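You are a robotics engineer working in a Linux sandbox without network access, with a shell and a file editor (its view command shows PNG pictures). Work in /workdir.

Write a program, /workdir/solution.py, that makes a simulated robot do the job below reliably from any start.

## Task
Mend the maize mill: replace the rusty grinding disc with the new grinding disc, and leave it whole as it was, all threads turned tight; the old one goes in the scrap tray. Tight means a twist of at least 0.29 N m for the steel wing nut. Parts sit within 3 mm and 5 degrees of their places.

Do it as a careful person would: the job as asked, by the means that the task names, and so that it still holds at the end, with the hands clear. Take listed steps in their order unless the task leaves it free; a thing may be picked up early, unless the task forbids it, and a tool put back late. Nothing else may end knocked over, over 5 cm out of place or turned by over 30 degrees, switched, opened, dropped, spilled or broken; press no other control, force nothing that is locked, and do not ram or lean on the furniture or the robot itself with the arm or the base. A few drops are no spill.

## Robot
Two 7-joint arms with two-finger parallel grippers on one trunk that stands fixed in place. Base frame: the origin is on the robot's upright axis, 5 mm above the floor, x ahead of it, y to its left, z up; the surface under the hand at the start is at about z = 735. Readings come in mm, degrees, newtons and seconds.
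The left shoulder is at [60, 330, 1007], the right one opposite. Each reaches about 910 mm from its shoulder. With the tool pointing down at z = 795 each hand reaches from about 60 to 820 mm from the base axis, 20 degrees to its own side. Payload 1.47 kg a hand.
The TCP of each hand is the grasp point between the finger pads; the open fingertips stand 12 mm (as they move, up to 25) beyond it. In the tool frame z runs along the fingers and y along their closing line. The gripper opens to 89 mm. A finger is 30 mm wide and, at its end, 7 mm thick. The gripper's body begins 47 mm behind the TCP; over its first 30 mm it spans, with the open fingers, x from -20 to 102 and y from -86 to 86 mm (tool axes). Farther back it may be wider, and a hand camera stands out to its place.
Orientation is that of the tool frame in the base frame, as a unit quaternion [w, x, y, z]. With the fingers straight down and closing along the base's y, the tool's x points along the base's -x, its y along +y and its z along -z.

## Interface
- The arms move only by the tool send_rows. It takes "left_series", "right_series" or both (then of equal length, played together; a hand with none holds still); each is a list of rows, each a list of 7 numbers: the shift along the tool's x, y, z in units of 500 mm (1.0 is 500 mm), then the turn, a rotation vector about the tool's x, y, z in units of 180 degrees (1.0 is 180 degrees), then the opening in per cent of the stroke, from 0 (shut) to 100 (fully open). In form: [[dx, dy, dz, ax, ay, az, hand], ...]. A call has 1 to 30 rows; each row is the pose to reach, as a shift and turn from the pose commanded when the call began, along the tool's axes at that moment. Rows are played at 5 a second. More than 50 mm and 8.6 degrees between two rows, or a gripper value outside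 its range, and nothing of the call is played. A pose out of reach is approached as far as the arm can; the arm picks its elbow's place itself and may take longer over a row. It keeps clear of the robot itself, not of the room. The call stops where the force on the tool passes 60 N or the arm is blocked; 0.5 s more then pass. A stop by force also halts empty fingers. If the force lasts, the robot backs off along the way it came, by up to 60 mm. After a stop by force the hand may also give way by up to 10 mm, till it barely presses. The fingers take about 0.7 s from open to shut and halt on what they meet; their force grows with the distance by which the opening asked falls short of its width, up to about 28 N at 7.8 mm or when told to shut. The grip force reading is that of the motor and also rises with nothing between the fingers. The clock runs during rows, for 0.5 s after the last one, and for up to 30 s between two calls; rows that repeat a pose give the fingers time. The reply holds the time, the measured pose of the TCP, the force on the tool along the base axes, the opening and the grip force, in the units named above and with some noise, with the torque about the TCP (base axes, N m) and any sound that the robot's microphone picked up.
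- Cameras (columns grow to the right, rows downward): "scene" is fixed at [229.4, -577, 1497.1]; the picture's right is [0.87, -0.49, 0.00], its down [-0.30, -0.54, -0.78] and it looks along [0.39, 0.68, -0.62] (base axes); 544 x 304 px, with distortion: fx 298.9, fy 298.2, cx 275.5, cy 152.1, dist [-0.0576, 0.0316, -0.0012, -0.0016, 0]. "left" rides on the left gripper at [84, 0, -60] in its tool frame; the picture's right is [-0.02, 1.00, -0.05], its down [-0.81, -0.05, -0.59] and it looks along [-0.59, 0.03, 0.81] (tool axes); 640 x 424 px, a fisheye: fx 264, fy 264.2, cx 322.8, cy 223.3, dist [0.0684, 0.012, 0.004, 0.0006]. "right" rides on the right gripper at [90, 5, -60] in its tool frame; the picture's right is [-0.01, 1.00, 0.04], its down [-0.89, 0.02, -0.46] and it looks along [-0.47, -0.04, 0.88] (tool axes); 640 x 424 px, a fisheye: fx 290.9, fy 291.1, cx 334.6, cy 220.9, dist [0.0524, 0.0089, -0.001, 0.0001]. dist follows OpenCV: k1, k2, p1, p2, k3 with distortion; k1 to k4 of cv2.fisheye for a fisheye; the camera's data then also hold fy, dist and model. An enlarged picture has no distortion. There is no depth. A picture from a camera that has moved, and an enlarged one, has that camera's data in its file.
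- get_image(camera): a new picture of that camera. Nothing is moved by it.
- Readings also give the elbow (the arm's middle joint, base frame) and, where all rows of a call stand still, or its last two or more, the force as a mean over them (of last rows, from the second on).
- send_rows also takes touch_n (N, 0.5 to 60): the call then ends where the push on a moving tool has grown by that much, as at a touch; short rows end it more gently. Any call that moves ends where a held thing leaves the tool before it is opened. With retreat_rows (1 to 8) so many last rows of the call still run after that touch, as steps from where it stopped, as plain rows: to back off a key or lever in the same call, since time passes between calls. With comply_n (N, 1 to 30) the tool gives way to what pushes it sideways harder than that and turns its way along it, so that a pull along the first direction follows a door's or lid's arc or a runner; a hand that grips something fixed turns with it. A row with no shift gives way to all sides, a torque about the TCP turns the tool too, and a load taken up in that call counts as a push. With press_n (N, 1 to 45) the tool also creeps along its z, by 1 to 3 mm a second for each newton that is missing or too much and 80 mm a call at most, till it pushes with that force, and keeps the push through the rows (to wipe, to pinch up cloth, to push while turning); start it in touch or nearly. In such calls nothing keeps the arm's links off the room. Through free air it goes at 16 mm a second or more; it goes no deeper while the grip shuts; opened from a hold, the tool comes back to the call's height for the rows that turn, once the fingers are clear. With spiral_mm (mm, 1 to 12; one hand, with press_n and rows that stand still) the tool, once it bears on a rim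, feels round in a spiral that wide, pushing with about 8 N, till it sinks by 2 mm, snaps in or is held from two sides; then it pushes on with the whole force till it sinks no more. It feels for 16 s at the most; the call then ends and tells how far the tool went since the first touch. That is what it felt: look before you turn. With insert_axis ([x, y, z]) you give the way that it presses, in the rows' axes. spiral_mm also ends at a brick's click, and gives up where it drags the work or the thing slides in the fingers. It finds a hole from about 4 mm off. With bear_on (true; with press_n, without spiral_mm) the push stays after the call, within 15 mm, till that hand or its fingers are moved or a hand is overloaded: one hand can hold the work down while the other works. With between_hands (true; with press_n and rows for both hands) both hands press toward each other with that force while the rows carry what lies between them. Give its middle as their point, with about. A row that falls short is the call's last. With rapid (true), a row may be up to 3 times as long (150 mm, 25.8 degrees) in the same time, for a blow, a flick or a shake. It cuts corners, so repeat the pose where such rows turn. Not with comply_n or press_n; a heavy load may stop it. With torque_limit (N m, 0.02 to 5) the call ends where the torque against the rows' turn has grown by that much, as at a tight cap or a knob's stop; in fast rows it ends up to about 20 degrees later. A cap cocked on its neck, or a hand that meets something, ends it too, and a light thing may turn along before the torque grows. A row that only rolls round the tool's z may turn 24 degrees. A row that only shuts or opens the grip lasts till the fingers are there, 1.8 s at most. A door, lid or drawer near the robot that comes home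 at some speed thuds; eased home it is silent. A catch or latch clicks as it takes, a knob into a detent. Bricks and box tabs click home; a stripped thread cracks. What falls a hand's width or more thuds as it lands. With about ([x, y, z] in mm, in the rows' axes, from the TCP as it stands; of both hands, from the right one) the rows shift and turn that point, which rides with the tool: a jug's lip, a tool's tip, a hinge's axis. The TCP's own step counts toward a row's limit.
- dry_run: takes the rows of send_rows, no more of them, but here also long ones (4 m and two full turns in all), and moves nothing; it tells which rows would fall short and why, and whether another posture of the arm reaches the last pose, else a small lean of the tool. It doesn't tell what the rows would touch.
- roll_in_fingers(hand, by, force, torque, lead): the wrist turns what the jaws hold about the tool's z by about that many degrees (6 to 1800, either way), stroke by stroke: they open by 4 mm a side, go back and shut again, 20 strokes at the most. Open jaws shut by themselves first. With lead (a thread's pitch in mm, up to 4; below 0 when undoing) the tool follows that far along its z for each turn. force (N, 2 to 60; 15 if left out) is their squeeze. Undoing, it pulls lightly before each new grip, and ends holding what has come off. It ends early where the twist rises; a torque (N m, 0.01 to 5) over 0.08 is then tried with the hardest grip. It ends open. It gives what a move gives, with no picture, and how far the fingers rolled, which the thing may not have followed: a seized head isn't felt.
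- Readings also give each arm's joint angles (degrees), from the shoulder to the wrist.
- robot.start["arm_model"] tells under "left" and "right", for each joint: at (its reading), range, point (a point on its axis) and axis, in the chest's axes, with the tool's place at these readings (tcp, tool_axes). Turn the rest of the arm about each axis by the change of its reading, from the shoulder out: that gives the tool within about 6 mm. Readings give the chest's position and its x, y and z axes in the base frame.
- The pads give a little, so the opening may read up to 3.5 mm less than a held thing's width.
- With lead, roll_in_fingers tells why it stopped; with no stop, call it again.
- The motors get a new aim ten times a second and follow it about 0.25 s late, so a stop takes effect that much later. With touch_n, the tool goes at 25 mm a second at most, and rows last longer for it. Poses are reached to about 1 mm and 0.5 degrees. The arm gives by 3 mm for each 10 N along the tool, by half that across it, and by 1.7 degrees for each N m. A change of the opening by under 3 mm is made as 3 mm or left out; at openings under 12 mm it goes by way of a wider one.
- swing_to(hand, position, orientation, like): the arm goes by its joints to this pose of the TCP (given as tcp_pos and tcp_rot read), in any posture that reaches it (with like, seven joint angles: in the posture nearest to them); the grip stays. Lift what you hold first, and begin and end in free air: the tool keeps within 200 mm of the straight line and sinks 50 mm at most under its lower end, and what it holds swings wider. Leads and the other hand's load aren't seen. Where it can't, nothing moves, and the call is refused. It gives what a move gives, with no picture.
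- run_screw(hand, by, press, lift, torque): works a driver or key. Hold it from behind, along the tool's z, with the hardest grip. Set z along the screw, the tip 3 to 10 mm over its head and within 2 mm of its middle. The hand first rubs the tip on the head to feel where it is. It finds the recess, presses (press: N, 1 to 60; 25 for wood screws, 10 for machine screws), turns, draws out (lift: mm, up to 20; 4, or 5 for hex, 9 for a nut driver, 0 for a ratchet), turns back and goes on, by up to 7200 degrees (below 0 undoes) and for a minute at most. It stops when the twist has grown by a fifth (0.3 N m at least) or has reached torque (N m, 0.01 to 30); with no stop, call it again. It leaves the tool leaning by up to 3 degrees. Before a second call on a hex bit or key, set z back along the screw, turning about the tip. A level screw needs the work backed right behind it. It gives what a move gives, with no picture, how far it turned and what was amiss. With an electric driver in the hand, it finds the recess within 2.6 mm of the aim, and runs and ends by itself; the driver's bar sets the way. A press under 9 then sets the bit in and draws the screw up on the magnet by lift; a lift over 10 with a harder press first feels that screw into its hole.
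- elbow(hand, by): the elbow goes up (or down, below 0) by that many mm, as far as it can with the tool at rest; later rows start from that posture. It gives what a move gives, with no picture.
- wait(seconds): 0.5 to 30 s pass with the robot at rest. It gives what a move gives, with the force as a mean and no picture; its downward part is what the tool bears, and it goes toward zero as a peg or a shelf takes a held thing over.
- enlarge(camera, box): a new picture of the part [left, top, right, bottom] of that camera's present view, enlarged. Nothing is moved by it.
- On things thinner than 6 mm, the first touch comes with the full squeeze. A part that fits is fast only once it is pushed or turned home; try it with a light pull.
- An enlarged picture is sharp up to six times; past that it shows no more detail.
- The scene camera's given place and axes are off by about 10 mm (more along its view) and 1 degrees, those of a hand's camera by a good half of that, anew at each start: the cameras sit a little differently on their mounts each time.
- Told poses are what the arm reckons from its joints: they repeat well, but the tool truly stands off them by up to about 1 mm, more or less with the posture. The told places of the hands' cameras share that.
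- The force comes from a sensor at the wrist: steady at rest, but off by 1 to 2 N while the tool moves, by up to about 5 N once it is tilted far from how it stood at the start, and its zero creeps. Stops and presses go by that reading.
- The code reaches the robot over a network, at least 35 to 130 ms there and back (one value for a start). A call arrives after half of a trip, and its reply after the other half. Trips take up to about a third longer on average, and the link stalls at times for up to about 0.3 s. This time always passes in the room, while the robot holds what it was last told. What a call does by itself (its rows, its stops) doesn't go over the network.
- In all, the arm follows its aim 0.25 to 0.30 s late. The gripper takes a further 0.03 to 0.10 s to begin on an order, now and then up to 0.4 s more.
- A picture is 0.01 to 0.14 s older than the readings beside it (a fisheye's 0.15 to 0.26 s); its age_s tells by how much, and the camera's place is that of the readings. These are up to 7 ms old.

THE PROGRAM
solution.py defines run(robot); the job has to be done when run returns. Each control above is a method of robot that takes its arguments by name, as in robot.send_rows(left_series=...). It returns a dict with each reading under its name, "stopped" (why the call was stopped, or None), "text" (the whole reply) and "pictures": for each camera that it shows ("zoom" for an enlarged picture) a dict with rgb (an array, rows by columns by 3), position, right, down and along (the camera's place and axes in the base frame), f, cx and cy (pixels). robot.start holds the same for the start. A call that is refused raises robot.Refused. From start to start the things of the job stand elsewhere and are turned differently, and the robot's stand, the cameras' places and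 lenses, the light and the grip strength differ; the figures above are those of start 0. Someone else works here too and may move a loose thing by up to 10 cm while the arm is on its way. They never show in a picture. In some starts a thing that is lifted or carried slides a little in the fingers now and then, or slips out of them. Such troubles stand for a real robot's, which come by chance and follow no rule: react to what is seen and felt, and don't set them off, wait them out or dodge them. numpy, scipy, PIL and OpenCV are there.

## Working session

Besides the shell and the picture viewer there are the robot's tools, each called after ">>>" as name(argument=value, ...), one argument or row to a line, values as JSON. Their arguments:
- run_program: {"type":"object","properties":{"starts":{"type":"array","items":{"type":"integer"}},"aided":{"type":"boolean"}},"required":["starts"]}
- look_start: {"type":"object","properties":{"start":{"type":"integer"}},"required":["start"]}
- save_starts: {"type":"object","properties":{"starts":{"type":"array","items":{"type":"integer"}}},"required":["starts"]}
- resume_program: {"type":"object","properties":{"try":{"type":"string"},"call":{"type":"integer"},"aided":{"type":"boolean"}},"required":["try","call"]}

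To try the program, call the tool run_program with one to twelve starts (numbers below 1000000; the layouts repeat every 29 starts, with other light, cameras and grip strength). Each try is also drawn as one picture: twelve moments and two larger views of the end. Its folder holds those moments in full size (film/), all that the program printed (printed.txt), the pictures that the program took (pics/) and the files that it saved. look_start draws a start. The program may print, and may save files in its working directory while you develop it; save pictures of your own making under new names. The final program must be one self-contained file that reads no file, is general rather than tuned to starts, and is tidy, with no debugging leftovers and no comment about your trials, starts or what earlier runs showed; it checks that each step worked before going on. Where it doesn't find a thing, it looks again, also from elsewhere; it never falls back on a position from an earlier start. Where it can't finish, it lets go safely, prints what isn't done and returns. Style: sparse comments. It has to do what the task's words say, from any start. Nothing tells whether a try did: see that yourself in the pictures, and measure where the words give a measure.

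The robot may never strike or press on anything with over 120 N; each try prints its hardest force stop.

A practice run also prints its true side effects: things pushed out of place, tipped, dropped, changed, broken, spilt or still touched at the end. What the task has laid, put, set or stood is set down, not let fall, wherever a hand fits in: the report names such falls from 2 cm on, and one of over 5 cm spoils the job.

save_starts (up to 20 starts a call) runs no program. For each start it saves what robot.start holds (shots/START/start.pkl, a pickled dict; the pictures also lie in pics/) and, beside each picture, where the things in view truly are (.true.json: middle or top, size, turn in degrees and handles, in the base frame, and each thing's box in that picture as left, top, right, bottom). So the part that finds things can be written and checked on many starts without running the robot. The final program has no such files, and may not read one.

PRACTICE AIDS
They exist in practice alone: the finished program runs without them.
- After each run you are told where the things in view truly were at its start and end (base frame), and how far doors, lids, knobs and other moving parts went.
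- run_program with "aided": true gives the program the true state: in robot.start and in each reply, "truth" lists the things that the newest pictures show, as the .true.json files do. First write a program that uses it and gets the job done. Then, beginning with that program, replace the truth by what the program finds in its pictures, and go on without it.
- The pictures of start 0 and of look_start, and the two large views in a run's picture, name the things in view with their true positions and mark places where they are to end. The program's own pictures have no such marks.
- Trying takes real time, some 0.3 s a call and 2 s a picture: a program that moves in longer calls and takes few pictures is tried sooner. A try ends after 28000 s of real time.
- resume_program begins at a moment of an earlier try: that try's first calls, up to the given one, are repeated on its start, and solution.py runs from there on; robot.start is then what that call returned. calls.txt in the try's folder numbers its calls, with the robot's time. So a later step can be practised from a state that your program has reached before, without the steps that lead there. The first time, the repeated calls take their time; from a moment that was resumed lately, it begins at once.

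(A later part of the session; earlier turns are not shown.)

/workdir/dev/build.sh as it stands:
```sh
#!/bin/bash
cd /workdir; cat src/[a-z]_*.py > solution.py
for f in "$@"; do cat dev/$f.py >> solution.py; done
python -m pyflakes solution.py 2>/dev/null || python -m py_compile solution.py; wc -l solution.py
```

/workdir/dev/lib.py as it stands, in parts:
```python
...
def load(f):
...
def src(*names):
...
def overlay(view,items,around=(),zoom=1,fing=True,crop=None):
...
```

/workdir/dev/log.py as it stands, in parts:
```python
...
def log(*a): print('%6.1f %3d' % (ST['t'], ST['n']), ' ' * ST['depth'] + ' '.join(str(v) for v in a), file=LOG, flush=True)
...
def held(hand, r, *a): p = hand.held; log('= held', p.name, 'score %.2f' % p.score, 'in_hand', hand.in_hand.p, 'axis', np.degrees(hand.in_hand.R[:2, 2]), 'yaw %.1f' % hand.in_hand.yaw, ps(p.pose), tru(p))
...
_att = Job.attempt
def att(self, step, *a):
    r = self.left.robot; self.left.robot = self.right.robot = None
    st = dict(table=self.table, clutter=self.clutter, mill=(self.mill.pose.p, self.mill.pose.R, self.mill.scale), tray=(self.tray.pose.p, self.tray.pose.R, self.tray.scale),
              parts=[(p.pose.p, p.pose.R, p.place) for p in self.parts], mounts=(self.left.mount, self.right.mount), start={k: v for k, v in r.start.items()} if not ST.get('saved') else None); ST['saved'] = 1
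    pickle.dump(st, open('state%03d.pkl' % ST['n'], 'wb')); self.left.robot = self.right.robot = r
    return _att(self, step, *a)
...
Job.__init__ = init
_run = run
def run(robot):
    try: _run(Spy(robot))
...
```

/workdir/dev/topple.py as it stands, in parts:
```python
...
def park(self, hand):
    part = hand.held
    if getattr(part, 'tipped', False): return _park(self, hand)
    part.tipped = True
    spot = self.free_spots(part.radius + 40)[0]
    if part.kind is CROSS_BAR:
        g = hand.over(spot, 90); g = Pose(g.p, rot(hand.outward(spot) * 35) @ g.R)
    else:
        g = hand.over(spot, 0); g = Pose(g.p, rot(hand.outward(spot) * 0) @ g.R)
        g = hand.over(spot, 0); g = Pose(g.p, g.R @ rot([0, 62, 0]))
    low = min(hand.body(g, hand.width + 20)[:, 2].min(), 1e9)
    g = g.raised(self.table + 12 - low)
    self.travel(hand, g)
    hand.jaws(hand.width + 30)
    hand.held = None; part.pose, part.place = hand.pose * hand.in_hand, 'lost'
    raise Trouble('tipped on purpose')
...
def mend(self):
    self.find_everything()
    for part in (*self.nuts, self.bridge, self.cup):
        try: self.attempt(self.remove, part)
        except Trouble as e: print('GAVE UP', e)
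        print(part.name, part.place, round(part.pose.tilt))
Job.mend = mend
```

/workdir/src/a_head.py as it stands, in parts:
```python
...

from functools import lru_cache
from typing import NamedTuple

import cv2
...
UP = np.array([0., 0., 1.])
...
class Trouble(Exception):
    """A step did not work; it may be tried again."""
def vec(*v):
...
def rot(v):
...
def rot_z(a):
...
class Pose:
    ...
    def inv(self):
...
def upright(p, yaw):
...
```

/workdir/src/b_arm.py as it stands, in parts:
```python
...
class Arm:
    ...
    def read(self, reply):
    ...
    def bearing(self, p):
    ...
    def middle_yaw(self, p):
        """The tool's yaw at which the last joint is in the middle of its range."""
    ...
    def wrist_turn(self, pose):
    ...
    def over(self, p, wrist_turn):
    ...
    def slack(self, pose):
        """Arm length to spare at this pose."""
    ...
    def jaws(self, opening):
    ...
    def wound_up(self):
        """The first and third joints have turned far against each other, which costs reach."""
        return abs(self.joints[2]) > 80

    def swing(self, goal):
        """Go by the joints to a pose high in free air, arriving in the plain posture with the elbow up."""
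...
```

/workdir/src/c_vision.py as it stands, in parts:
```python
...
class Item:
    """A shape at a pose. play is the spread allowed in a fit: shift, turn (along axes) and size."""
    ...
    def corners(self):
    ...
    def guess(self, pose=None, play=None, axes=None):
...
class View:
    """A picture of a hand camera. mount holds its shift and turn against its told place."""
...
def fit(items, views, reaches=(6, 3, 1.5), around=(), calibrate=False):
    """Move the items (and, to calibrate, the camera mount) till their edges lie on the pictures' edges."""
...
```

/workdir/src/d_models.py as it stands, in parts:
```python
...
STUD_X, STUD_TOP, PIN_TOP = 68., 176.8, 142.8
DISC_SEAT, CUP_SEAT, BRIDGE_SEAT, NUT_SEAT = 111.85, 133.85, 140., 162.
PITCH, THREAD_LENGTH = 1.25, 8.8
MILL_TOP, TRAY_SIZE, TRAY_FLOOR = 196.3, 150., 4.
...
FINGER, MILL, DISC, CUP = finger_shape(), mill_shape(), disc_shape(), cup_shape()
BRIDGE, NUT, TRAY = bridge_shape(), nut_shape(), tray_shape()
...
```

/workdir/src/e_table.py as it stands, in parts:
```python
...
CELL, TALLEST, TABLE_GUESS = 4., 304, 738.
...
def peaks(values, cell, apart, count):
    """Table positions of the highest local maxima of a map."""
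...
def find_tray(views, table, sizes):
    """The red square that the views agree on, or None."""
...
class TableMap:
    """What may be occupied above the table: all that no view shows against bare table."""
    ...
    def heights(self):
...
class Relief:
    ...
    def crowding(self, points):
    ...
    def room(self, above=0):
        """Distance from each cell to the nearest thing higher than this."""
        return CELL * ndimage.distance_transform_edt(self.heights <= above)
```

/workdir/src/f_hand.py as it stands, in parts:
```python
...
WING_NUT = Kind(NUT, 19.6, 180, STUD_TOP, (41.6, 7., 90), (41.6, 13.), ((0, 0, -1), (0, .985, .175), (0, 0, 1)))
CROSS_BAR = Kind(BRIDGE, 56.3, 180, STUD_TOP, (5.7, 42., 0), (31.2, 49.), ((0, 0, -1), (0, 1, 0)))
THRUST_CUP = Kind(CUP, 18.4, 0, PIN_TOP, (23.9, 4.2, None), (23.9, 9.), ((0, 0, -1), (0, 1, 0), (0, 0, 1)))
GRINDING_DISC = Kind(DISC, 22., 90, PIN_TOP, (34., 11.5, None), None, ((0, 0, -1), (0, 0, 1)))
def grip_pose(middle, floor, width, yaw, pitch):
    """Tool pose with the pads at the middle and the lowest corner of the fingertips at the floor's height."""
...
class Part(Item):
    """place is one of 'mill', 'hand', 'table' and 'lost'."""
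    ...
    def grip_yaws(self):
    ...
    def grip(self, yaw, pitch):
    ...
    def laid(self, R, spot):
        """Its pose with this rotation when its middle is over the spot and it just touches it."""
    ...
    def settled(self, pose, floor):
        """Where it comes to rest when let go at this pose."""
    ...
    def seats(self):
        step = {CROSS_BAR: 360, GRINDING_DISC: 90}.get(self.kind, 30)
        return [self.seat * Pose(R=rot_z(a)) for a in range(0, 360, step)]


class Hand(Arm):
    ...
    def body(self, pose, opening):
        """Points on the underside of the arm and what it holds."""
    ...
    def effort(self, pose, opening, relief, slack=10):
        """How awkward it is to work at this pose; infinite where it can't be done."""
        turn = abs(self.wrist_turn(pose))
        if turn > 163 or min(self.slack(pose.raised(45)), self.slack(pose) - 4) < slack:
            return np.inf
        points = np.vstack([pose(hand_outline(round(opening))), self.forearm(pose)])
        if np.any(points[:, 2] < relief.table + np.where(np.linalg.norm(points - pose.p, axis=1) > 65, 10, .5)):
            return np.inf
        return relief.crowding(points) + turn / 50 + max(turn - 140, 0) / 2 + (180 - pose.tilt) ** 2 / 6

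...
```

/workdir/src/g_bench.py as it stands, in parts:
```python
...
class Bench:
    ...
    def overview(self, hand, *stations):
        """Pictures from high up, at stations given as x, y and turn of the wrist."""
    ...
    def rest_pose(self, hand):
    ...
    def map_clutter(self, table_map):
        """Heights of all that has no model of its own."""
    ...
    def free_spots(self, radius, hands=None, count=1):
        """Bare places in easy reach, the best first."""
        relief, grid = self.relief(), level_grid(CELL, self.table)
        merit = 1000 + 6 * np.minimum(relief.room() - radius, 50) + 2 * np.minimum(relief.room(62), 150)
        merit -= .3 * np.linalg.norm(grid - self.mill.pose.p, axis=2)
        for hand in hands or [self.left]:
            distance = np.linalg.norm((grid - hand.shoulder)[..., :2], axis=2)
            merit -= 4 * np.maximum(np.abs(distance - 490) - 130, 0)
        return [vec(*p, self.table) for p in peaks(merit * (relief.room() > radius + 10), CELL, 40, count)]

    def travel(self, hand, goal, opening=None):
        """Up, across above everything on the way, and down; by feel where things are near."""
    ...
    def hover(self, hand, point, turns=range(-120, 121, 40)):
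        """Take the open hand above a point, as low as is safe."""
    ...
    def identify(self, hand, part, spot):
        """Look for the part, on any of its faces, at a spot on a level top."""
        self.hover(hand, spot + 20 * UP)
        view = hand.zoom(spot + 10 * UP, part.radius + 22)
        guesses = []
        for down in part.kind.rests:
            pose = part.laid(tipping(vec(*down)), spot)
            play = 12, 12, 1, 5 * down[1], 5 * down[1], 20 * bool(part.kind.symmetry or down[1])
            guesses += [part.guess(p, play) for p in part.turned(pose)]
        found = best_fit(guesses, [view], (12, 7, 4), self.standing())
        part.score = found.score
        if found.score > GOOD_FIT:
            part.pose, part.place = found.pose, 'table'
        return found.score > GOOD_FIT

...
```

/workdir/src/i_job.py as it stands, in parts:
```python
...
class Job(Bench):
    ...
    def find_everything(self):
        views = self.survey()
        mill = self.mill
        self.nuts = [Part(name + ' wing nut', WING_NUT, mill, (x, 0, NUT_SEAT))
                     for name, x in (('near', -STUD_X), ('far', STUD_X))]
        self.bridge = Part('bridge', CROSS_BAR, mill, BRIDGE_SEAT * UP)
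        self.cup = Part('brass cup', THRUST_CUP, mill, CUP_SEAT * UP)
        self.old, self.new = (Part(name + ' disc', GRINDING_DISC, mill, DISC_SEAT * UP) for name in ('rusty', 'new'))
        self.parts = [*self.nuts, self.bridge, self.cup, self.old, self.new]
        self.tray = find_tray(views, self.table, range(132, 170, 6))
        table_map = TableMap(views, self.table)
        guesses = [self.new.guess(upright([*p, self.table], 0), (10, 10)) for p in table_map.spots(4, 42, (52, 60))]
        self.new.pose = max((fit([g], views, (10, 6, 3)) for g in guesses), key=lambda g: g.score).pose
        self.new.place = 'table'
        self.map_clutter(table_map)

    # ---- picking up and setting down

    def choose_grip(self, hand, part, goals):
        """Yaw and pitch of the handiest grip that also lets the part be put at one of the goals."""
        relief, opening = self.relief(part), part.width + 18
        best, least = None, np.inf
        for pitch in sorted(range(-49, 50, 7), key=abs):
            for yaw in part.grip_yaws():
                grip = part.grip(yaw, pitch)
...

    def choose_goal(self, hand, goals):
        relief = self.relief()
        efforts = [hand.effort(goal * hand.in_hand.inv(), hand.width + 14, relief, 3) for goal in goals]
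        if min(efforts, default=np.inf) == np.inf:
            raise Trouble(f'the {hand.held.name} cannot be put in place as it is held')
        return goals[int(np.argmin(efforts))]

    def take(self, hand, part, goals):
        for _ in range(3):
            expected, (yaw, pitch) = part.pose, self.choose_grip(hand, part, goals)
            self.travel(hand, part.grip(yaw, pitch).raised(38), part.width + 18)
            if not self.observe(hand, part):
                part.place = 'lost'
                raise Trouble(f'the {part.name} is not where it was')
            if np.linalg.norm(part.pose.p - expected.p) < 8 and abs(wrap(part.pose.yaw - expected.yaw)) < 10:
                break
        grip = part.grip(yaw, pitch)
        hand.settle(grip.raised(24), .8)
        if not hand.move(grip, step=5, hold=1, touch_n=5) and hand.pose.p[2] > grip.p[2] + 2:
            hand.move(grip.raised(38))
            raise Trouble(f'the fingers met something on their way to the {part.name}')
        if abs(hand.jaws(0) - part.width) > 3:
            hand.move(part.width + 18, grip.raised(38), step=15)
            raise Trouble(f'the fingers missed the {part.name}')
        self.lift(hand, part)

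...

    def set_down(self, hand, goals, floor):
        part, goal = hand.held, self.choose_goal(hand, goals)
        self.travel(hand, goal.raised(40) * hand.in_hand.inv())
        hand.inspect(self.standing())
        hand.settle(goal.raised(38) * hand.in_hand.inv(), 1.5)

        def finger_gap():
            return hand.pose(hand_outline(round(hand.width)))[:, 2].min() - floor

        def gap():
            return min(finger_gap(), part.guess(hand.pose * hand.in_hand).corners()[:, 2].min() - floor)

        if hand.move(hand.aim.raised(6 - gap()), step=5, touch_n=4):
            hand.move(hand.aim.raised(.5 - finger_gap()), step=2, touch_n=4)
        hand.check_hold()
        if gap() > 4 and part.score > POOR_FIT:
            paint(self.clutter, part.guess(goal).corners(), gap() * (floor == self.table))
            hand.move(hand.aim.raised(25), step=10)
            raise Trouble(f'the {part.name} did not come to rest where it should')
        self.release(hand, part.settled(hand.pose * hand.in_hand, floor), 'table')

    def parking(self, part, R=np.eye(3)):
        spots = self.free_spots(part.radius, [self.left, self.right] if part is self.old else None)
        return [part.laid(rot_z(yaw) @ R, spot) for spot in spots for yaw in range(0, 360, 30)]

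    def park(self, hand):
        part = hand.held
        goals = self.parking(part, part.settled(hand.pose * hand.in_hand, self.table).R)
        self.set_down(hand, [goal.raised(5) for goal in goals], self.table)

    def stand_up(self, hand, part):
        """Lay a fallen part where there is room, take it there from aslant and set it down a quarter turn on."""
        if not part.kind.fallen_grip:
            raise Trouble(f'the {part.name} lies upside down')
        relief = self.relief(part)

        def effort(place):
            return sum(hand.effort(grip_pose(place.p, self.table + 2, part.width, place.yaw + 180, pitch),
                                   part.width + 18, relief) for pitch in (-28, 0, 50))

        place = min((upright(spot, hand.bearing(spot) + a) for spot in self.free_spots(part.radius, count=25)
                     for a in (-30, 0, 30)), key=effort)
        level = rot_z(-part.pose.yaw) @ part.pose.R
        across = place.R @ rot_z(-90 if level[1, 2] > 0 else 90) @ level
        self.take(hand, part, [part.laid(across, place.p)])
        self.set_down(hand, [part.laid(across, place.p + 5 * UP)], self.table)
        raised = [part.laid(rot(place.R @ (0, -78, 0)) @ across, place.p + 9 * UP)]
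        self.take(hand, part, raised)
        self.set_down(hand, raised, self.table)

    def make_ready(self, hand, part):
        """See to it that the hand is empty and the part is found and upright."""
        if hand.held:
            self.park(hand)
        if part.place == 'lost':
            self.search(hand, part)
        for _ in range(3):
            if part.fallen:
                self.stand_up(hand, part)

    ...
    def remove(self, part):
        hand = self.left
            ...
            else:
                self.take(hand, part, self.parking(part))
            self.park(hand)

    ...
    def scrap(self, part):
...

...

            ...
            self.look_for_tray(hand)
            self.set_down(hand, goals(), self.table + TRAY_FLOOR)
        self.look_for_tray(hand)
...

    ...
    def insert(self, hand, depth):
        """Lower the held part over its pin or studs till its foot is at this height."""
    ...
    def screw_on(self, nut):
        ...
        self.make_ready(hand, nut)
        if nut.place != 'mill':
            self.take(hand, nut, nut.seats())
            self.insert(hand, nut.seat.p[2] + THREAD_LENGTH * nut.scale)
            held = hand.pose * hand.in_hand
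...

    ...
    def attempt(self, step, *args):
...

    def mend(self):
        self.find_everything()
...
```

```bash
cd /workdir && dev/L 011_start109 183 211 230 | grep -v 'TROUBLE\|> ' | head -14; echo; grep 'TROUBLE\|= seen\|> stand_up\|= grip\|NEWPLACE' runs/011_start105/log.txt | sed 's/  */ /g' | uniq | awk '$1>180' | cut -c1-140 | head -60
```

```text
 184.3 100 . l 1 [537.4,146.1,920.2] w 38.7 f [0.3,0.0,-0.2] m [0.01,0.05,0.03] q [38,10,-17,112,4,57,-92] 
 186.7 101 . l 9 {'torque_limit': 0.14} [537.8,146.3,920.6] w 38.7 f [-0.1,0.6,-0.2] m [-0.03,-0.01,0.02] q [53,12,-34,111,8,58,84] 
 188.2 102 . l 4 [537.6,146.3,923.4] w 38.7 f [0.1,0.1,-0.5] m [-0.01,0.0,0.01] q [53,12,-34,111,8,58,84] 
 189.6 103 . l 4 [537.8,146.2,939.7] w 38.7 f [0.5,0.2,-0.7] m [-0.02,0.07,0.0] q [53,11,-34,109,7,61,84] 
 189.6 104 = held near wing nut score 0.85 in_hand [-0.83 0.05 32.3 ] axis [ 0.07 -0.6 ] yaw 87.7 [537.8 145.3 907.8] y-18.7 t0.6 TRUE d [-0.2 -0.7 -1.2] y-19.0 t0
 194.5 105 . l 20 [427.0,267.8,948.3] w 38.7 f [-1.3,2.6,0.4] m [-0.18,0.02,-0.27] q [35,-44,-39,166,-147,15,122] 
 196.4 106 . l 7 [427.4,267.4,826.0] w 38.7 f [-1.1,2.1,0.5] m [-0.15,0.03,-0.22] q [73,-51,-95,170,-175,44,118] left hand out of reach,approached as far as the arm can: row 5 (row 5: joint 5 at its end (1 is at the shoulder); sho
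 197.2 107 . l 1 [427.6,267.8,840.7] w 38.7 f [-1.0,2.3,0.1] m [-0.16,-0.01,-0.22] q [69,-52,-90,171,-171,41,116] 
 198.7 108 . elbo l 0 {'by': 102} [427.5,267.6,840.4] w 38.7 f [-1.2,2.4,0.3] m [-0.16,0.02,-0.25] q [59,-25,-61,170,-175,39,152] 
 199.9 109 . l 3 [427.9,267.6,841.1] w 38.7 f [-0.9,2.3,0.3] m [-0.15,0.03,-0.24] q [63,-28,-67,170,-174,38,148] 
 200.9 110 . elbo l 0 {'by': 28} [427.9,267.6,841.0] w 38.7 f [-0.9,2.4,0.4] m [-0.16,0.05,-0.25] q [63,-28,-67,170,-174,38,148] left hand out of reach,approached as far as the arm can: row 1
 201.8 111 . l 4 [427.5,267.1,825.9] w 38.7 f [-0.9,2.9,0.4] m [-0.18,0.03,-0.32] q [73,-55,-97,170,-175,44,113] left hand out of reach,approached as far as the arm can: row 1 (row 1: joint 5 at its end (1 is at the shoulder); sho
 202.7 112 . l 1 [427.7,267.8,840.6] w 38.7 f [-1.1,2.7,0.2] m [-0.19,0.02,-0.29] q [69,-55,-92,171,-171,42,112] 
 204.1 113 . elbo l 0 {'by': 116} [428.5,267.5,841.3] w 38.7 f [-1.1,2.5,0.5] m [-0.17,0.03,-0.26] q [62,-27,-66,170,-175,38,149] 

 191.0 102 TROUBLE tipped on purpose
 219.8 115 = seen True near wing nut score 0.76 [389.6 65. 741.5] y57.6 t0.0 TRUE d [-0.4 0. 0.5] y58.0 t0
 219.8 115 = seen None near wing nut score 0.76 [389.6 65. 741.5] y57.6 t0.0 TRUE d [-0.4 0. 0.5] y58.0 t0
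 227.2 118 = seen True far wing nut score 0.77 [703.2 147.1 901.6] y-31.2 t0.0 TRUE d [0.2 0.1 0.6] y149.0 t0
 242.5 128 = seen True far wing nut score 0.80 [703.1 147.6 901.6] y28.4 t0.0 TRUE d [ 0.1 0.6 -0.4] y-151.0 t0
 339.8 173 TROUBLE tipped on purpose
 369.6 186 = seen True far wing nut score 0.77 [464.5 535.3 740.9] y-60.4 t0.0 TRUE d [-0.5 0.3 -0.1] y119.0 t0
 369.6 186 = seen None far wing nut score 0.77 [464.5 535.3 740.9] y-60.4 t0.0 TRUE d [-0.5 0.3 -0.1] y119.0 t0
 369.6 186 = grip (np.float64(175.72995705785834), 0)
 377.4 189 = seen True bridge score 0.75 [636.8 152.2 877.2] y-4.3 t0.0 TRUE d [-0.2 0.2 0.2] y-94.0 t0
 396.6 198 TROUBLE tipped on purpose
 432.3 213 = seen False bridge score 0.23 [488.1 798.6 758. ] y137.8 t34.7 TRUE d [ -3.9 -13.4 37. ] y38.0 t11
 439.6 216 = seen False bridge score 0.05 [488.1 798.6 758. ] y137.8 t34.7 TRUE d [ -3.9 -13.4 37. ] y38.0 t11
 448.5 219 = seen False bridge score 0.16 [488.1 798.6 758. ] y137.8 t34.7 TRUE d [ -3.9 -13.4 37. ] y38.0 t11
 460.6 223 = seen False bridge score 0.10 [488.1 798.6 758. ] y137.8 t34.7 TRUE d [ -3.9 -13.4 37. ] y38.0 t11
 468.5 226 = seen False bridge score 0.12 [488.1 798.6 758. ] y137.8 t34.7 TRUE d [ -3.9 -13.4 37. ] y38.0 t11
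 475.4 229 = seen False bridge score 0.09 [488.1 798.6 758. ] y137.8 t34.7 TRUE d [ -3.9 -13.4 37. ] y38.0 t11
 508.5 243 = seen False bridge score 0.23 [488.1 798.6 758. ] y137.8 t34.7 TRUE d [ -3.9 -13.4 37. ] y38.0 t11
 515.7 246 = seen False bridge score 0.05 [488.1 798.6 758. ] y137.8 t34.7 TRUE d [ -3.9 -13.4 37. ] y38.0 t11
 524.5 249 = seen False bridge score 0.15 [488.1 798.6 758. ] y137.8 t34.7 TRUE d [ -3.9 -13.4 37. ] y38.0 t11
 536.4 253 = seen False bridge score 0.11 [488.1 798.6 758. ] y137.8 t34.7 TRUE d [ -3.9 -13.4 37. ] y38.0 t11
 543.9 256 = seen False bridge score 0.12 [488.1 798.6 758. ] y137.8 t34.7 TRUE d [ -3.9 -13.4 37. ] y38.0 t11
 551.9 259 = seen False bridge score 0.11 [488.1 798.6 758. ] y137.8 t34.7 TRUE d [ -3.9 -13.4 37. ] y38.0 t11
 551.9 259 TROUBLE the bridge was not found
 585.7 274 = seen False bridge score 0.22 [488.1 798.6 758. ] y137.8 t34.7 TRUE d [ -3.9 -13.4 37. ] y38.0 t11
 593.0 277 = seen False bridge score 0.05 [488.1 798.6 758. ] y137.8 t34.7 TRUE d [ -3.9 -13.4 37. ] y38.0 t11
 601.8 280 = seen False bridge score 0.12 [488.1 798.6 758. ] y137.8 t34.7 TRUE d [ -3.9 -13.4 37. ] y38.0 t11
 613.8 284 = seen False bridge score 0.09 [488.1 798.6 758. ] y137.8 t34.7 TRUE d [ -3.9 -13.4 37. ] y38.0 t11
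 621.6 287 = seen False bridge score 0.11 [488.1 798.6 758. ] y137.8 t34.7 TRUE d [ -3.9 -13.4 37. ] y38.0 t11
 628.4 290 = seen False bridge score 0.09 [488.1 798.6 758. ] y137.8 t34.7 TRUE d [ -3.9 -13.4 37. ] y38.0 t11
 661.2 304 = seen False bridge score 0.23 [488.1 798.6 758. ] y137.8 t34.7 TRUE d [ -3.9 -13.4 37. ] y38.0 t11
 668.5 307 = seen False bridge score 0.05 [488.1 798.6 758. ] y137.8 t34.7 TRUE d [ -3.9 -13.4 37. ] y38.0 t11
 677.3 310 = seen False bridge score 0.14 [488.1 798.6 758. ] y137.8 t34.7 TRUE d [ -3.9 -13.4 37. ] y38.0 t11
 689.4 314 = seen False bridge score 0.10 [488.1 798.6 758. ] y137.8 t34.7 TRUE d [ -3.9 -13.4 37. ] y38.0 t11
 697.3 317 = seen False bridge score 0.12 [488.1 798.6 758. ] y137.8 t34.7 TRUE d [ -3.9 -13.4 37. ] y38.0 t11
 704.0 320 = seen False bridge score 0.11 [488.1 798.6 758. ] y137.8 t34.7 TRUE d [ -3.9 -13.4 37. ] y38.0 t11
 704.0 320 TROUBLE the bridge was not found
 734.8 333 = seen False bridge score 0.23 [488.1 798.6 758. ] y137.8 t34.7 TRUE d [ -3.9 -13.4 37. ] y38.0 t11
 742.0 336 = seen False bridge score 0.05 [488.1 798.6 758. ] y137.8 t34.7 TRUE d [ -3.9 -13.4 37. ] y38.0 t11
 751.0 339 = seen False bridge score 0.14 [488.1 798.6 758. ] y137.8 t34.7 TRUE d [ -3.9 -13.4 37. ] y38.0 t11
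 762.9 343 = seen False bridge score 0.10 [488.1 798.6 758. ] y137.8 t34.7 TRUE d [ -3.9 -13.4 37. ] y38.0 t11
 770.6 346 = seen False bridge score 0.13 [488.1 798.6 758. ] y137.8 t34.7 TRUE d [ -3.9 -13.4 37. ] y38.0 t11
 777.1 349 = seen False bridge score 0.12 [488.1 798.6 758. ] y137.8 t34.7 TRUE d [ -3.9 -13.4 37. ] y38.0 t11
 816.4 366 = seen False bridge score 0.23 [488.1 798.6 758. ] y137.8 t34.7 TRUE d [ -3.9 -13.4 37. ] y38.0 t11
 823.7 369 = seen False bridge score 0.05 [488.1 798.6 758. ] y137.8 t34.7 TRUE d [ -3.9 -13.4 37. ] y38.0 t11
 832.1 372 = seen False bridge score 0.10 [488.1 798.6 758. ] y137.8 t34.7 TRUE d [ -3.9 -13.4 37. ] y38.0 t11
 839.9 375 = seen False bridge score 0.12 [488.1 798.6 758. ] y137.8 t34.7 TRUE d [ -3.9 -13.4 37. ] y38.0 t11
 846.7 378 = seen False bridge score 0.12 [488.1 798.6 758. ] y137.8 t34.7 TRUE d [ -3.9 -13.4 37. ] y38.0 t11
 854.7 381 = seen False bridge score 0.13 [488.1 798.6 758. ] y137.8 t34.7 TRUE d [ -3.9 -13.4 37. ] y38.0 t11
 854.7 381 TROUBLE the bridge was not found
 885.6 394 = seen False bridge score 0.23 [488.1 798.6 758. ] y137.8 t34.7 TRUE d [ -3.9 -13.4 37. ] y38.0 t11
 892.9 397 = seen False bridge score 0.05 [488.1 798.6 758. ] y137.8 t34.7 TRUE d [ -3.9 -13.4 37. ] y38.0 t11
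 902.0 400 = seen False bridge score 0.12 [488.1 798.6 758. ] y137.8 t34.7 TRUE d [ -3.9 -13.4 37. ] y38.0 t11
 914.0 404 = seen False bridge score 0.10 [488.1 798.6 758. ] y137.8 t34.7 TRUE d [ -3.9 -13.4 37. ] y38.0 t11
 921.7 407 = seen False bridge score 0.14 [488.1 798.6 758. ] y137.8 t34.7 TRUE d [ -3.9 -13.4 37. ] y38.0 t11
 928.4 410 = seen False bridge score 0.10 [488.1 798.6 758. ] y137.8 t34.7 TRUE d [ -3.9 -13.4 37. ] y38.0 t11
 963.1 424 = seen False bridge score 0.23 [488.1 798.6 758. ] y137.8 t34.7 TRUE d [ -3.9 -13.4 37. ] y38.0 t11
 970.4 427 = seen False bridge score 0.05 [488.1 798.6 758. ] y137.8 t34.7 TRUE d [ -3.9 -13.4 37. ] y38.0 t11
 979.4 430 = seen False bridge score 0.12 [488.1 798.6 758. ] y137.8 t34.7 TRUE d [ -3.9 -13.4 37. ] y38.0 t11
 991.5 434 = seen False bridge score 0.11 [488.1 798.6 758. ] y137.8 t34.7 TRUE d [ -3.9 -13.4 37. ] y38.0 t11
```

View /workdir/runs/011_start105/film.png

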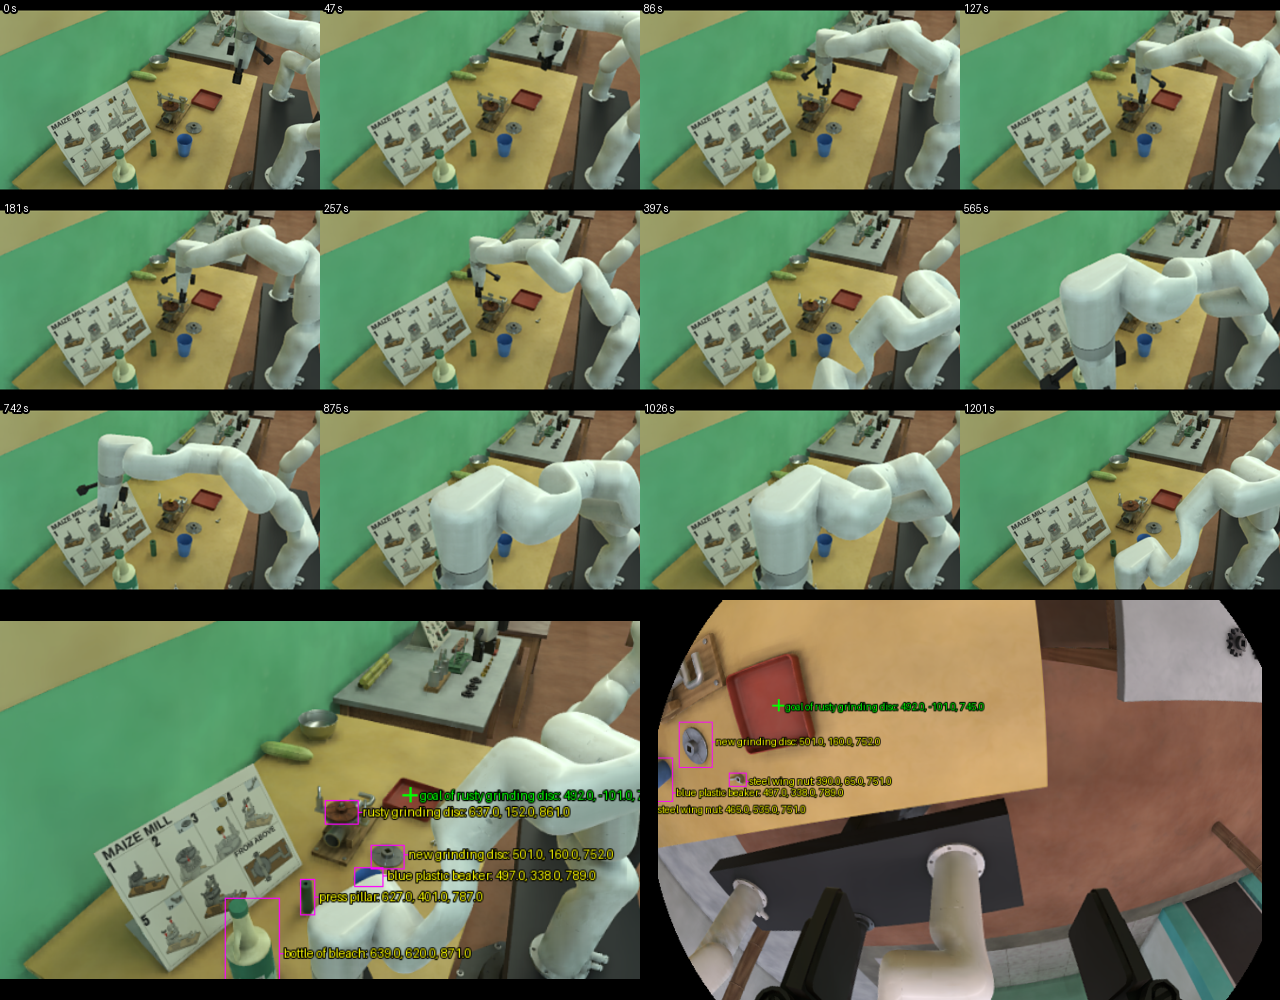

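```bash
cd /workdir && cat > dev/off.py <<'E'
import sys,glob,pickle,types
sys.path.insert(0,'/workdir/dev')
from lib import *
ns=src(*'abcdefghi'); globals().update(ns)
def job_from(run,state=-1,pic=None):
    fs=sorted(glob.glob(f'/workdir/runs/{run}/state*.pkl')); s0=pickle.load(open(fs[0],'rb')); s=pickle.load(open(fs[state],'rb'))
    j=Job(types.SimpleNamespace(start=s0['start'],Refused=Exception))
    j.table,j.clutter=s['table'],s['clutter']; j.mill=mill=Item(MILL,Pose(*s['mill'][:2]),s['mill'][2]); j.tray=Item(TRAY,Pose(*s['tray'][:2]),s['tray'][2])
    j.nuts=[Part(n+' wing nut',WING_NUT,mill,(x,0,NUT_SEAT)) for n,x in (('near',-STUD_X),('far',STUD_X))]
    j.bridge=Part('bridge',CROSS_BAR,mill,BRIDGE_SEAT*UP); j.cup=Part('brass cup',THRUST_CUP,mill,CUP_SEAT*UP)
    j.old,j.new=(Part(n+' disc',GRINDING_DISC,mill,DISC_SEAT*UP) for n in('rusty','new'))
    j.parts=[*j.nuts,j.bridge,j.cup,j.old,j.new]
    for p,(a,R,pl) in zip(j.parts,s['parts']): p.pose,p.place=Pose(a,R),pl
    j.left.mount[:],j.right.mount[:]=s['mounts']
    if pic is not None:
        d=load(sorted(glob.glob(f'/workdir/runs/{run}/v*.pkl'))[pic])
        for p,it in zip(j.parts,d['items'][1:]): p.pose=Pose(it[1],it[2])
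    return j
def view_of(run,k):
    d=load(f'/workdir/runs/{run}/v{k:03d}.pkl'); v=View(d,Pose(d['tool_p'],d['tool_R']),d['width'],d['mount']); v.d=d; return v
E
python - <<'E'
import sys; sys.path.insert(0,'dev')
from off import *
j=job_from('011_start105',-1,-1); part=j.cup; part.place='table'; hand=j.left
print(part.pose.p,part.pose.R,part.corners()[:,2].min(),j.table)
relief=j.relief(part)
def effort(place): return [hand.effort(grip_pose(place.p, j.table + 2, part.width, place.yaw + 180, pitch), part.width + 18, relief) for pitch in (-28, 0, 50)]
pl=sorted((upright(spot, hand.bearing(spot) + a) for spot in j.free_spots(part.radius, count=25) for a in (-30, 0, 30)), key=lambda p:sum(effort(p)))
for p in pl[:4]: print(p.p,p.yaw,np.round(effort(p),1))
place=pl[0]
level = rot_z(-part.pose.yaw) @ part.pose.R
across = place.R @ rot_z(-90 if level[1, 2] > 0 else 90) @ level
goal=part.laid(across,place.p)
for yaw in part.grip_yaws():
    g=part.grip(yaw,0); print(yaw,g.p,hand.wrist_turn(g),hand.effort(g,part.width+18,relief),hand.wrist_turn(goal*part.pose.inv()*g),hand.effort(goal*part.pose.inv()*g,part.width+18,relief))
cv2.imwrite('dev/s.jpg',cv2.resize(cv2.applyColorMap((relief.heights[::-1,::-1]*255/304).astype(np.uint8),cv2.COLORMAP_TURBO),None,fx=2.5,fy=2.5,interpolation=0))
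E
```

```text
[451.87 668.3  762.01] [[ 0.41 -0.63 -0.66]
 [ 0.25  0.77 -0.58]
 [ 0.88  0.07  0.47]] 751.8370115918485 741.4468813395712
[388.   540.   741.45] 32.629155835715565 [130.7   0.  416.7]
[360.   600.   741.45] 41.98721249581666 [130.7   0.  416.7]
[372.   640.   741.45] 44.815769832624945 [130.7   0.  416.7]
[352.   560.   741.45] 38.22648709097156 [130.7   0.  416.7]
121.59620901563551 [446.09 663.2  778.73] -99.19828282490359 1.9839656564980717 -0.02480954709017169 0.0004961909418034338
301.5962090156355 [446.09 663.2  778.73] 80.80171717509643 1.6160343435019286 179.97519045290983 inf
```

```bash
cd /workdir && tail -40 runs/011_start105/log.txt | grep -v ' pic \|\. send' | sed 's/  */ /g' | uniq | cut -c1-150 | head -12; python - <<'E'
import sys; sys.path.insert(0,'dev')
from off import *
j=job_from('011_start105',-1,-1); part=j.cup; part.place='lost'; hand=j.left
n=len(glob.glob('runs/011_start105/v*.pkl')); v=view_of('011_start105',n-1)
j.hover=lambda *a:None; hand.zoom=lambda *a:v
print(j.identify(hand,part,vec(442,664,j.table)),part.score,part.pose.p,part.pose.R,part.corners()[:,2].min()-j.table)
relief=j.relief(part)
for yaw in part.grip_yaws():
    g=part.grip(yaw,0); print(yaw,g.p,hand.wrist_turn(g),hand.effort(g,part.width+18,relief))
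cv2.imwrite('dev/s.jpg',cv2.resize(overlay(v,[part]),(600,600)))
E
```

```text
1201.1 525 > stand_up left brass cup
1201.1 525 > take left brass cup 
1201.1 525 > choose_grip left brass cup 
1201.1 525 TROUBLE the brass cup is out of reach
1201.1 525 > remove brass cup
1201.1 525 > stand_up left brass cup
1201.1 525 > take left brass cup 
1201.1 525 > choose_grip left brass cup 
1201.1 525 TROUBLE the brass cup is out of reach
1201.1 525 > remove brass cup
1201.1 525 > stand_up left brass cup
1201.1 525 > take left brass cup 
True 0.8371272170097244 [447.46 669.13 752.48] [[-0.7   0.01 -0.71]
 [ 0.71  0.01 -0.7 ]
 [-0.   -1.   -0.01]] -0.7474386929339971
224.81559378849664 [441.27 662.98 767.59] 3.6833746892892805 0.0736674937857856
404.81559378849664 [441.27 662.98 767.59] -176.31662531071072 inf
```

```bash
cd /workdir && cat > dev/ed.py <<'E'
def sub(f,a,b):
    import glob
    f=glob.glob(f'/workdir/src/{f}_*.py')[0] if len(f)==1 else f
    s=open(f).read(); assert s.count(a)==1,(f,a,s.count(a)); open(f,'w').write(s.replace(a,b))
def between(f,a,b,new):
    import glob
    f=glob.glob(f'/workdir/src/{f}_*.py')[0] if len(f)==1 else f
    s=open(f).read(); assert s.count(a)==1,(f,a,s.count(a)); i=s.index(a); j=s.index(b,i) if b else len(s); open(f,'w').write(s[:i]+new+s[j:])
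E
grep -c 'def choose_goal(self, hand, goals)' src/i_job.py; grep -ho 'crack[a-z]*\|thud[a-z]*\|click[a-z]*' runs/01*/log.txt runs/009*/log.txt | sort | uniq -c
python - <<'E'
import sys; sys.path.insert(0,'dev')
from ed import *
sub('a','"""\n\nfrom functools','"""\nfrom functools')
sub('b','''        """The first and third joints have turned far against each other, which costs reach."""
        return abs(self.joints[2]) > 80''','''        """Upper arm or forearm have rolled far round, which costs reach."""
        return abs(self.joints[2]) > 80 or abs(self.joints[4]) > 110''')
sub('e','''        return CELL * ndimage.distance_transform_edt(self.heights <= above)''','''        return CELL * ndimage.distance_transform_edt(np.pad(self.heights <= above, 1))[1:-1, 1:-1]''')
sub('f','''        if turn > 163 or min(self.slack(pose.raised(45)), self.slack(pose) - 4) < slack:''','''        if turn > 163 or not slack < min(self.slack(pose.raised(45)), self.slack(pose) - 4) < 440:''')
sub('g','''        return [vec(*p, self.table) for p in peaks(merit * (relief.room() > radius + 10), CELL, 40, count)]
''','''        spots = peaks(merit * (relief.room() > radius + 10), CELL, 40, count)
        if not spots:
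            raise Trouble('there is no room on the table')
        return [vec(*p, self.table) for p in spots]
''')
sub('g','''        self.hover(hand, spot + 20 * UP)
''','''        try:
            self.hover(hand, spot + 20 * UP)
        except Trouble:
            return False
''')
between('i','        self.tray = find_tray(views','    # ---- picking up','''        self.new.place = 'lost'
        for reach, side, turn in ((620, 120, 50), (480, 300, -50), (640, 380, 110)):
            self.tray = find_tray(views, self.table, range(132, 170, 6))
            table_map = TableMap(views, self.table)
            if self.tray and self.find_new_disc(table_map):
                return self.map_clutter(table_map)
            self.travel(self.left, self.rest_pose(self.left))
            for hand in (self.right, self.left):
                views += self.overview(hand, (reach, side * hand.sign, turn))
                self.travel(hand, self.rest_pose(hand))
        raise Trouble(f'the {"new disc" if self.tray else "scrap tray"} was not found')

    def find_new_disc(self, table_map):
        guesses = [self.new.guess(upright([*p, self.table], 0), (10, 10)) for p in table_map.spots(4, 42, (52, 60))]
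        ranked = sorted((fit([g], table_map.views, (10, 6, 3)) for g in guesses), key=lambda g: -g.score)
        return any(self.identify(self.left, self.new, g.pose.p) for g in ranked[:2] if g.score > .2)

''')
between('i','    def choose_goal(','    def take(','''    def choose_goal(self, hand, *choices):
        """The handiest pose for the held part, from the first of these lists that has one."""
        relief = self.relief()
        for goals in choices:
            efforts = [hand.effort(goal * hand.in_hand.inv(), hand.width + 14, relief, 3) for goal in goals]
            if min(efforts) < np.inf:
                return goals[int(np.argmin(efforts))]
        raise Trouble(f'the {hand.held.name} cannot be put in place as it is held')

''')
sub('i','''    def set_down(self, hand, goals, floor):
        part, goal = hand.held, self.choose_goal(hand, goals)''','''    def set_down(self, hand, floor, *choices):
        part, goal = hand.held, self.choose_goal(hand, *choices)''')
between('i','    def parking(','    def make_ready(','''    def parking(self, part, R=np.eye(3)):
        """For each of the best free spots, the poses in which the part may be put there."""
        spots = self.free_spots(part.radius, [self.left, self.right] if part is self.old else None, 12)
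        return [[part.laid(rot_z(yaw) @ R, spot + 5 * UP) for yaw in range(0, 360, 30)] for spot in spots]

    def park(self, hand):
        part = hand.held
        self.set_down(hand, self.table, *self.parking(part, part.settled(hand.pose * hand.in_hand, self.table).R))

    def stand_up(self, hand, part):
        """Lay a fallen part where there is room, take it there from aslant and set it down a quarter turn on."""
        if not part.kind.fallen_grip:
            raise Trouble(f'the {part.name} lies upside down')
        relief, swerves = self.relief(part), (-30, 0, 30)

        def effort(spot):
            return sum(hand.effort(grip_pose(spot, self.table + 2, part.width, hand.middle_yaw(spot) + a, pitch),
                                   part.width + 18, relief) for a in swerves for pitch in (-28, 0, 50))

        spot = min(self.free_spots(part.radius, count=30), key=effort)
        level = rot_z(-part.pose.yaw) @ part.pose.R
        outward = rot_z(hand.bearing(spot) + (-90 if level[1, 2] > 0 else 90)) @ level
        lying = [part.laid(rot_z(a) @ outward, spot + 5 * UP) for a in swerves]
        self.take(hand, part, lying)
        self.set_down(hand, self.table, lying)
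        hinge = part.pose.R[:, 0] * np.sign(part.pose.R[:, 0] @ hand.outward(spot))
        raised = [part.laid(rot(78 * hinge) @ part.pose.R, spot + 9 * UP)]
        self.take(hand, part, raised)
        self.set_down(hand, self.table, raised)

''')
sub('i','self.take(hand, part, self.parking(part))','self.take(hand, part, self.parking(part)[0])')
sub('i','self.set_down(hand, goals(), self.table + TRAY_FLOOR)','self.set_down(hand, self.table + TRAY_FLOOR, goals())')
sub('f',"step = {CROSS_BAR: 360, GRINDING_DISC: 90}.get(self.kind, 30)","step = {WING_NUT: 30, GRINDING_DISC: 90}.get(self.kind, 360)")
sub('i','''        if nut.place != 'mill':
            self.take(hand, nut, nut.seats())
            self.insert(hand, nut.seat.p[2] + THREAD_LENGTH * nut.scale)''','''        thread_top = nut.seat.p[2] + THREAD_LENGTH * nut.scale
        if nut.place != 'mill' or nut.pose.p[2] > thread_top + 2.5:
            self.take(hand, nut, nut.seats())
            self.insert(hand, thread_top)''')
between('i','    def mend(self):',None,'''    def steps(self):
        return [*((f'take off the {p.name}', self.remove, p) for p in (*self.nuts, self.bridge, self.cup, self.old)),
                (f'put the {self.old.name} in the scrap tray', self.scrap, self.old),
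                *((f'put on the {p.name}', self.install, p) for p in (self.new, self.cup, self.bridge)),
                *((f'screw on the {p.name}', self.screw_on, p) for p in self.nuts),
                (f'go over the {self.nuts[0].name} again', self.tighten, self.nuts[0])]

    def withdraw(self, hand):
        if hand.held:
            self.park(hand)
        if not hand.opening:
            hand.jaws(hand.width + 14)
        if self.clutter is None:
            hand.swing(self.rest_pose(hand))
        else:
            self.travel(hand, self.rest_pose(hand))

    def mend(self):
        """Do the job; gives what is left undone."""
        undone = ['replace the disc']
        try:
            self.attempt(self.find_everything)
            steps = self.steps()
            undone = [name for name, _, _ in steps]
            for name, step, part in steps:
                self.attempt(step, part)
                undone.remove(name)
        except Exception as trouble:
            print(f'Giving up: {trouble}.')
        return undone


def run(robot):
    job = Job(robot)
    undone = job.mend()
    for hand in (job.left, job.right):
        try:
            job.attempt(job.withdraw, hand)
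        except (Trouble, robot.Refused):
            undone.append(f'take the {hand.side} hand away')
    print(f'Not done: {"; ".join(undone)}.' if undone else 'The mill is mended.')
''')
E
grep -n 'def survey' -A36 src/g_bench.py | head -5
```

```text
1
40:    def survey(self):
41-        """Calibrate the cameras, map the table and measure the mill; gives the wide pictures."""
42-        left, right = self.left, self.right
43-        views = [right.first, *self.overview(right, (560, -230, 140))]
44-        calibrate_on_fingers(views + right.finger_views())
```

```bash
cd /workdir && python - <<'E'
import sys; sys.path.insert(0,'dev')
from ed import *
sub('g','''        left, right = self.left, self.right
        views = [''','''        left, right = self.left, self.right
        if self.clutter is not None:
            self.travel(left, self.rest_pose(left))
        self.clutter, self.parts = None, []
        views = [''')
between('dev/topple.py','    spot = self.free_spots','    low = ','''    relief = self.relief()
    def G(spot):
        g = hand.over(spot, 90 if part.kind is CROSS_BAR else 0); g = Pose(g.p, rot(hand.outward(spot) * (55 if part.kind is CROSS_BAR else 80)) @ g.R)
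        return g.raised(self.table + 12 - hand.body(g, hand.width + 30)[:, 2].min())
    spots = [s for s in self.free_spots(part.radius + 15, count=60) if np.linalg.norm((s - hand.shoulder)[:2]) > 540]
    g = G(min(spots[:12], key=lambda s: relief.crowding(hand.body(G(s), 80))))
''')
sub('dev/topple.py','''def mend(self):
    self.find_everything()''','''def mend(self):
    self.find_everything(); self.attempt(lambda: 0)''')
sub('dev/topple.py','''round(part.pose.tilt))
''','''round(part.pose.tilt))
    return []
''')
sub('dev/log.py','''def att(self, step, *a):
''','''def att(self, step, *a):
    if not self.tray: return _att(self, step, *a)
''')
s=open('dev/log.py').read()
s=s.replace("_run = run\n","""_att2 = Job.attempt
def att2(self, *a):
    try: return _att2(self, *a)
    except Trouble: raise
    except Exception: log(traceback.format_exc()); raise
Job.attempt = att2
_run = run
""")
open('dev/log.py','w').write(s)
E
dev/build.sh log topple
```

```text
1758 solution.py
```

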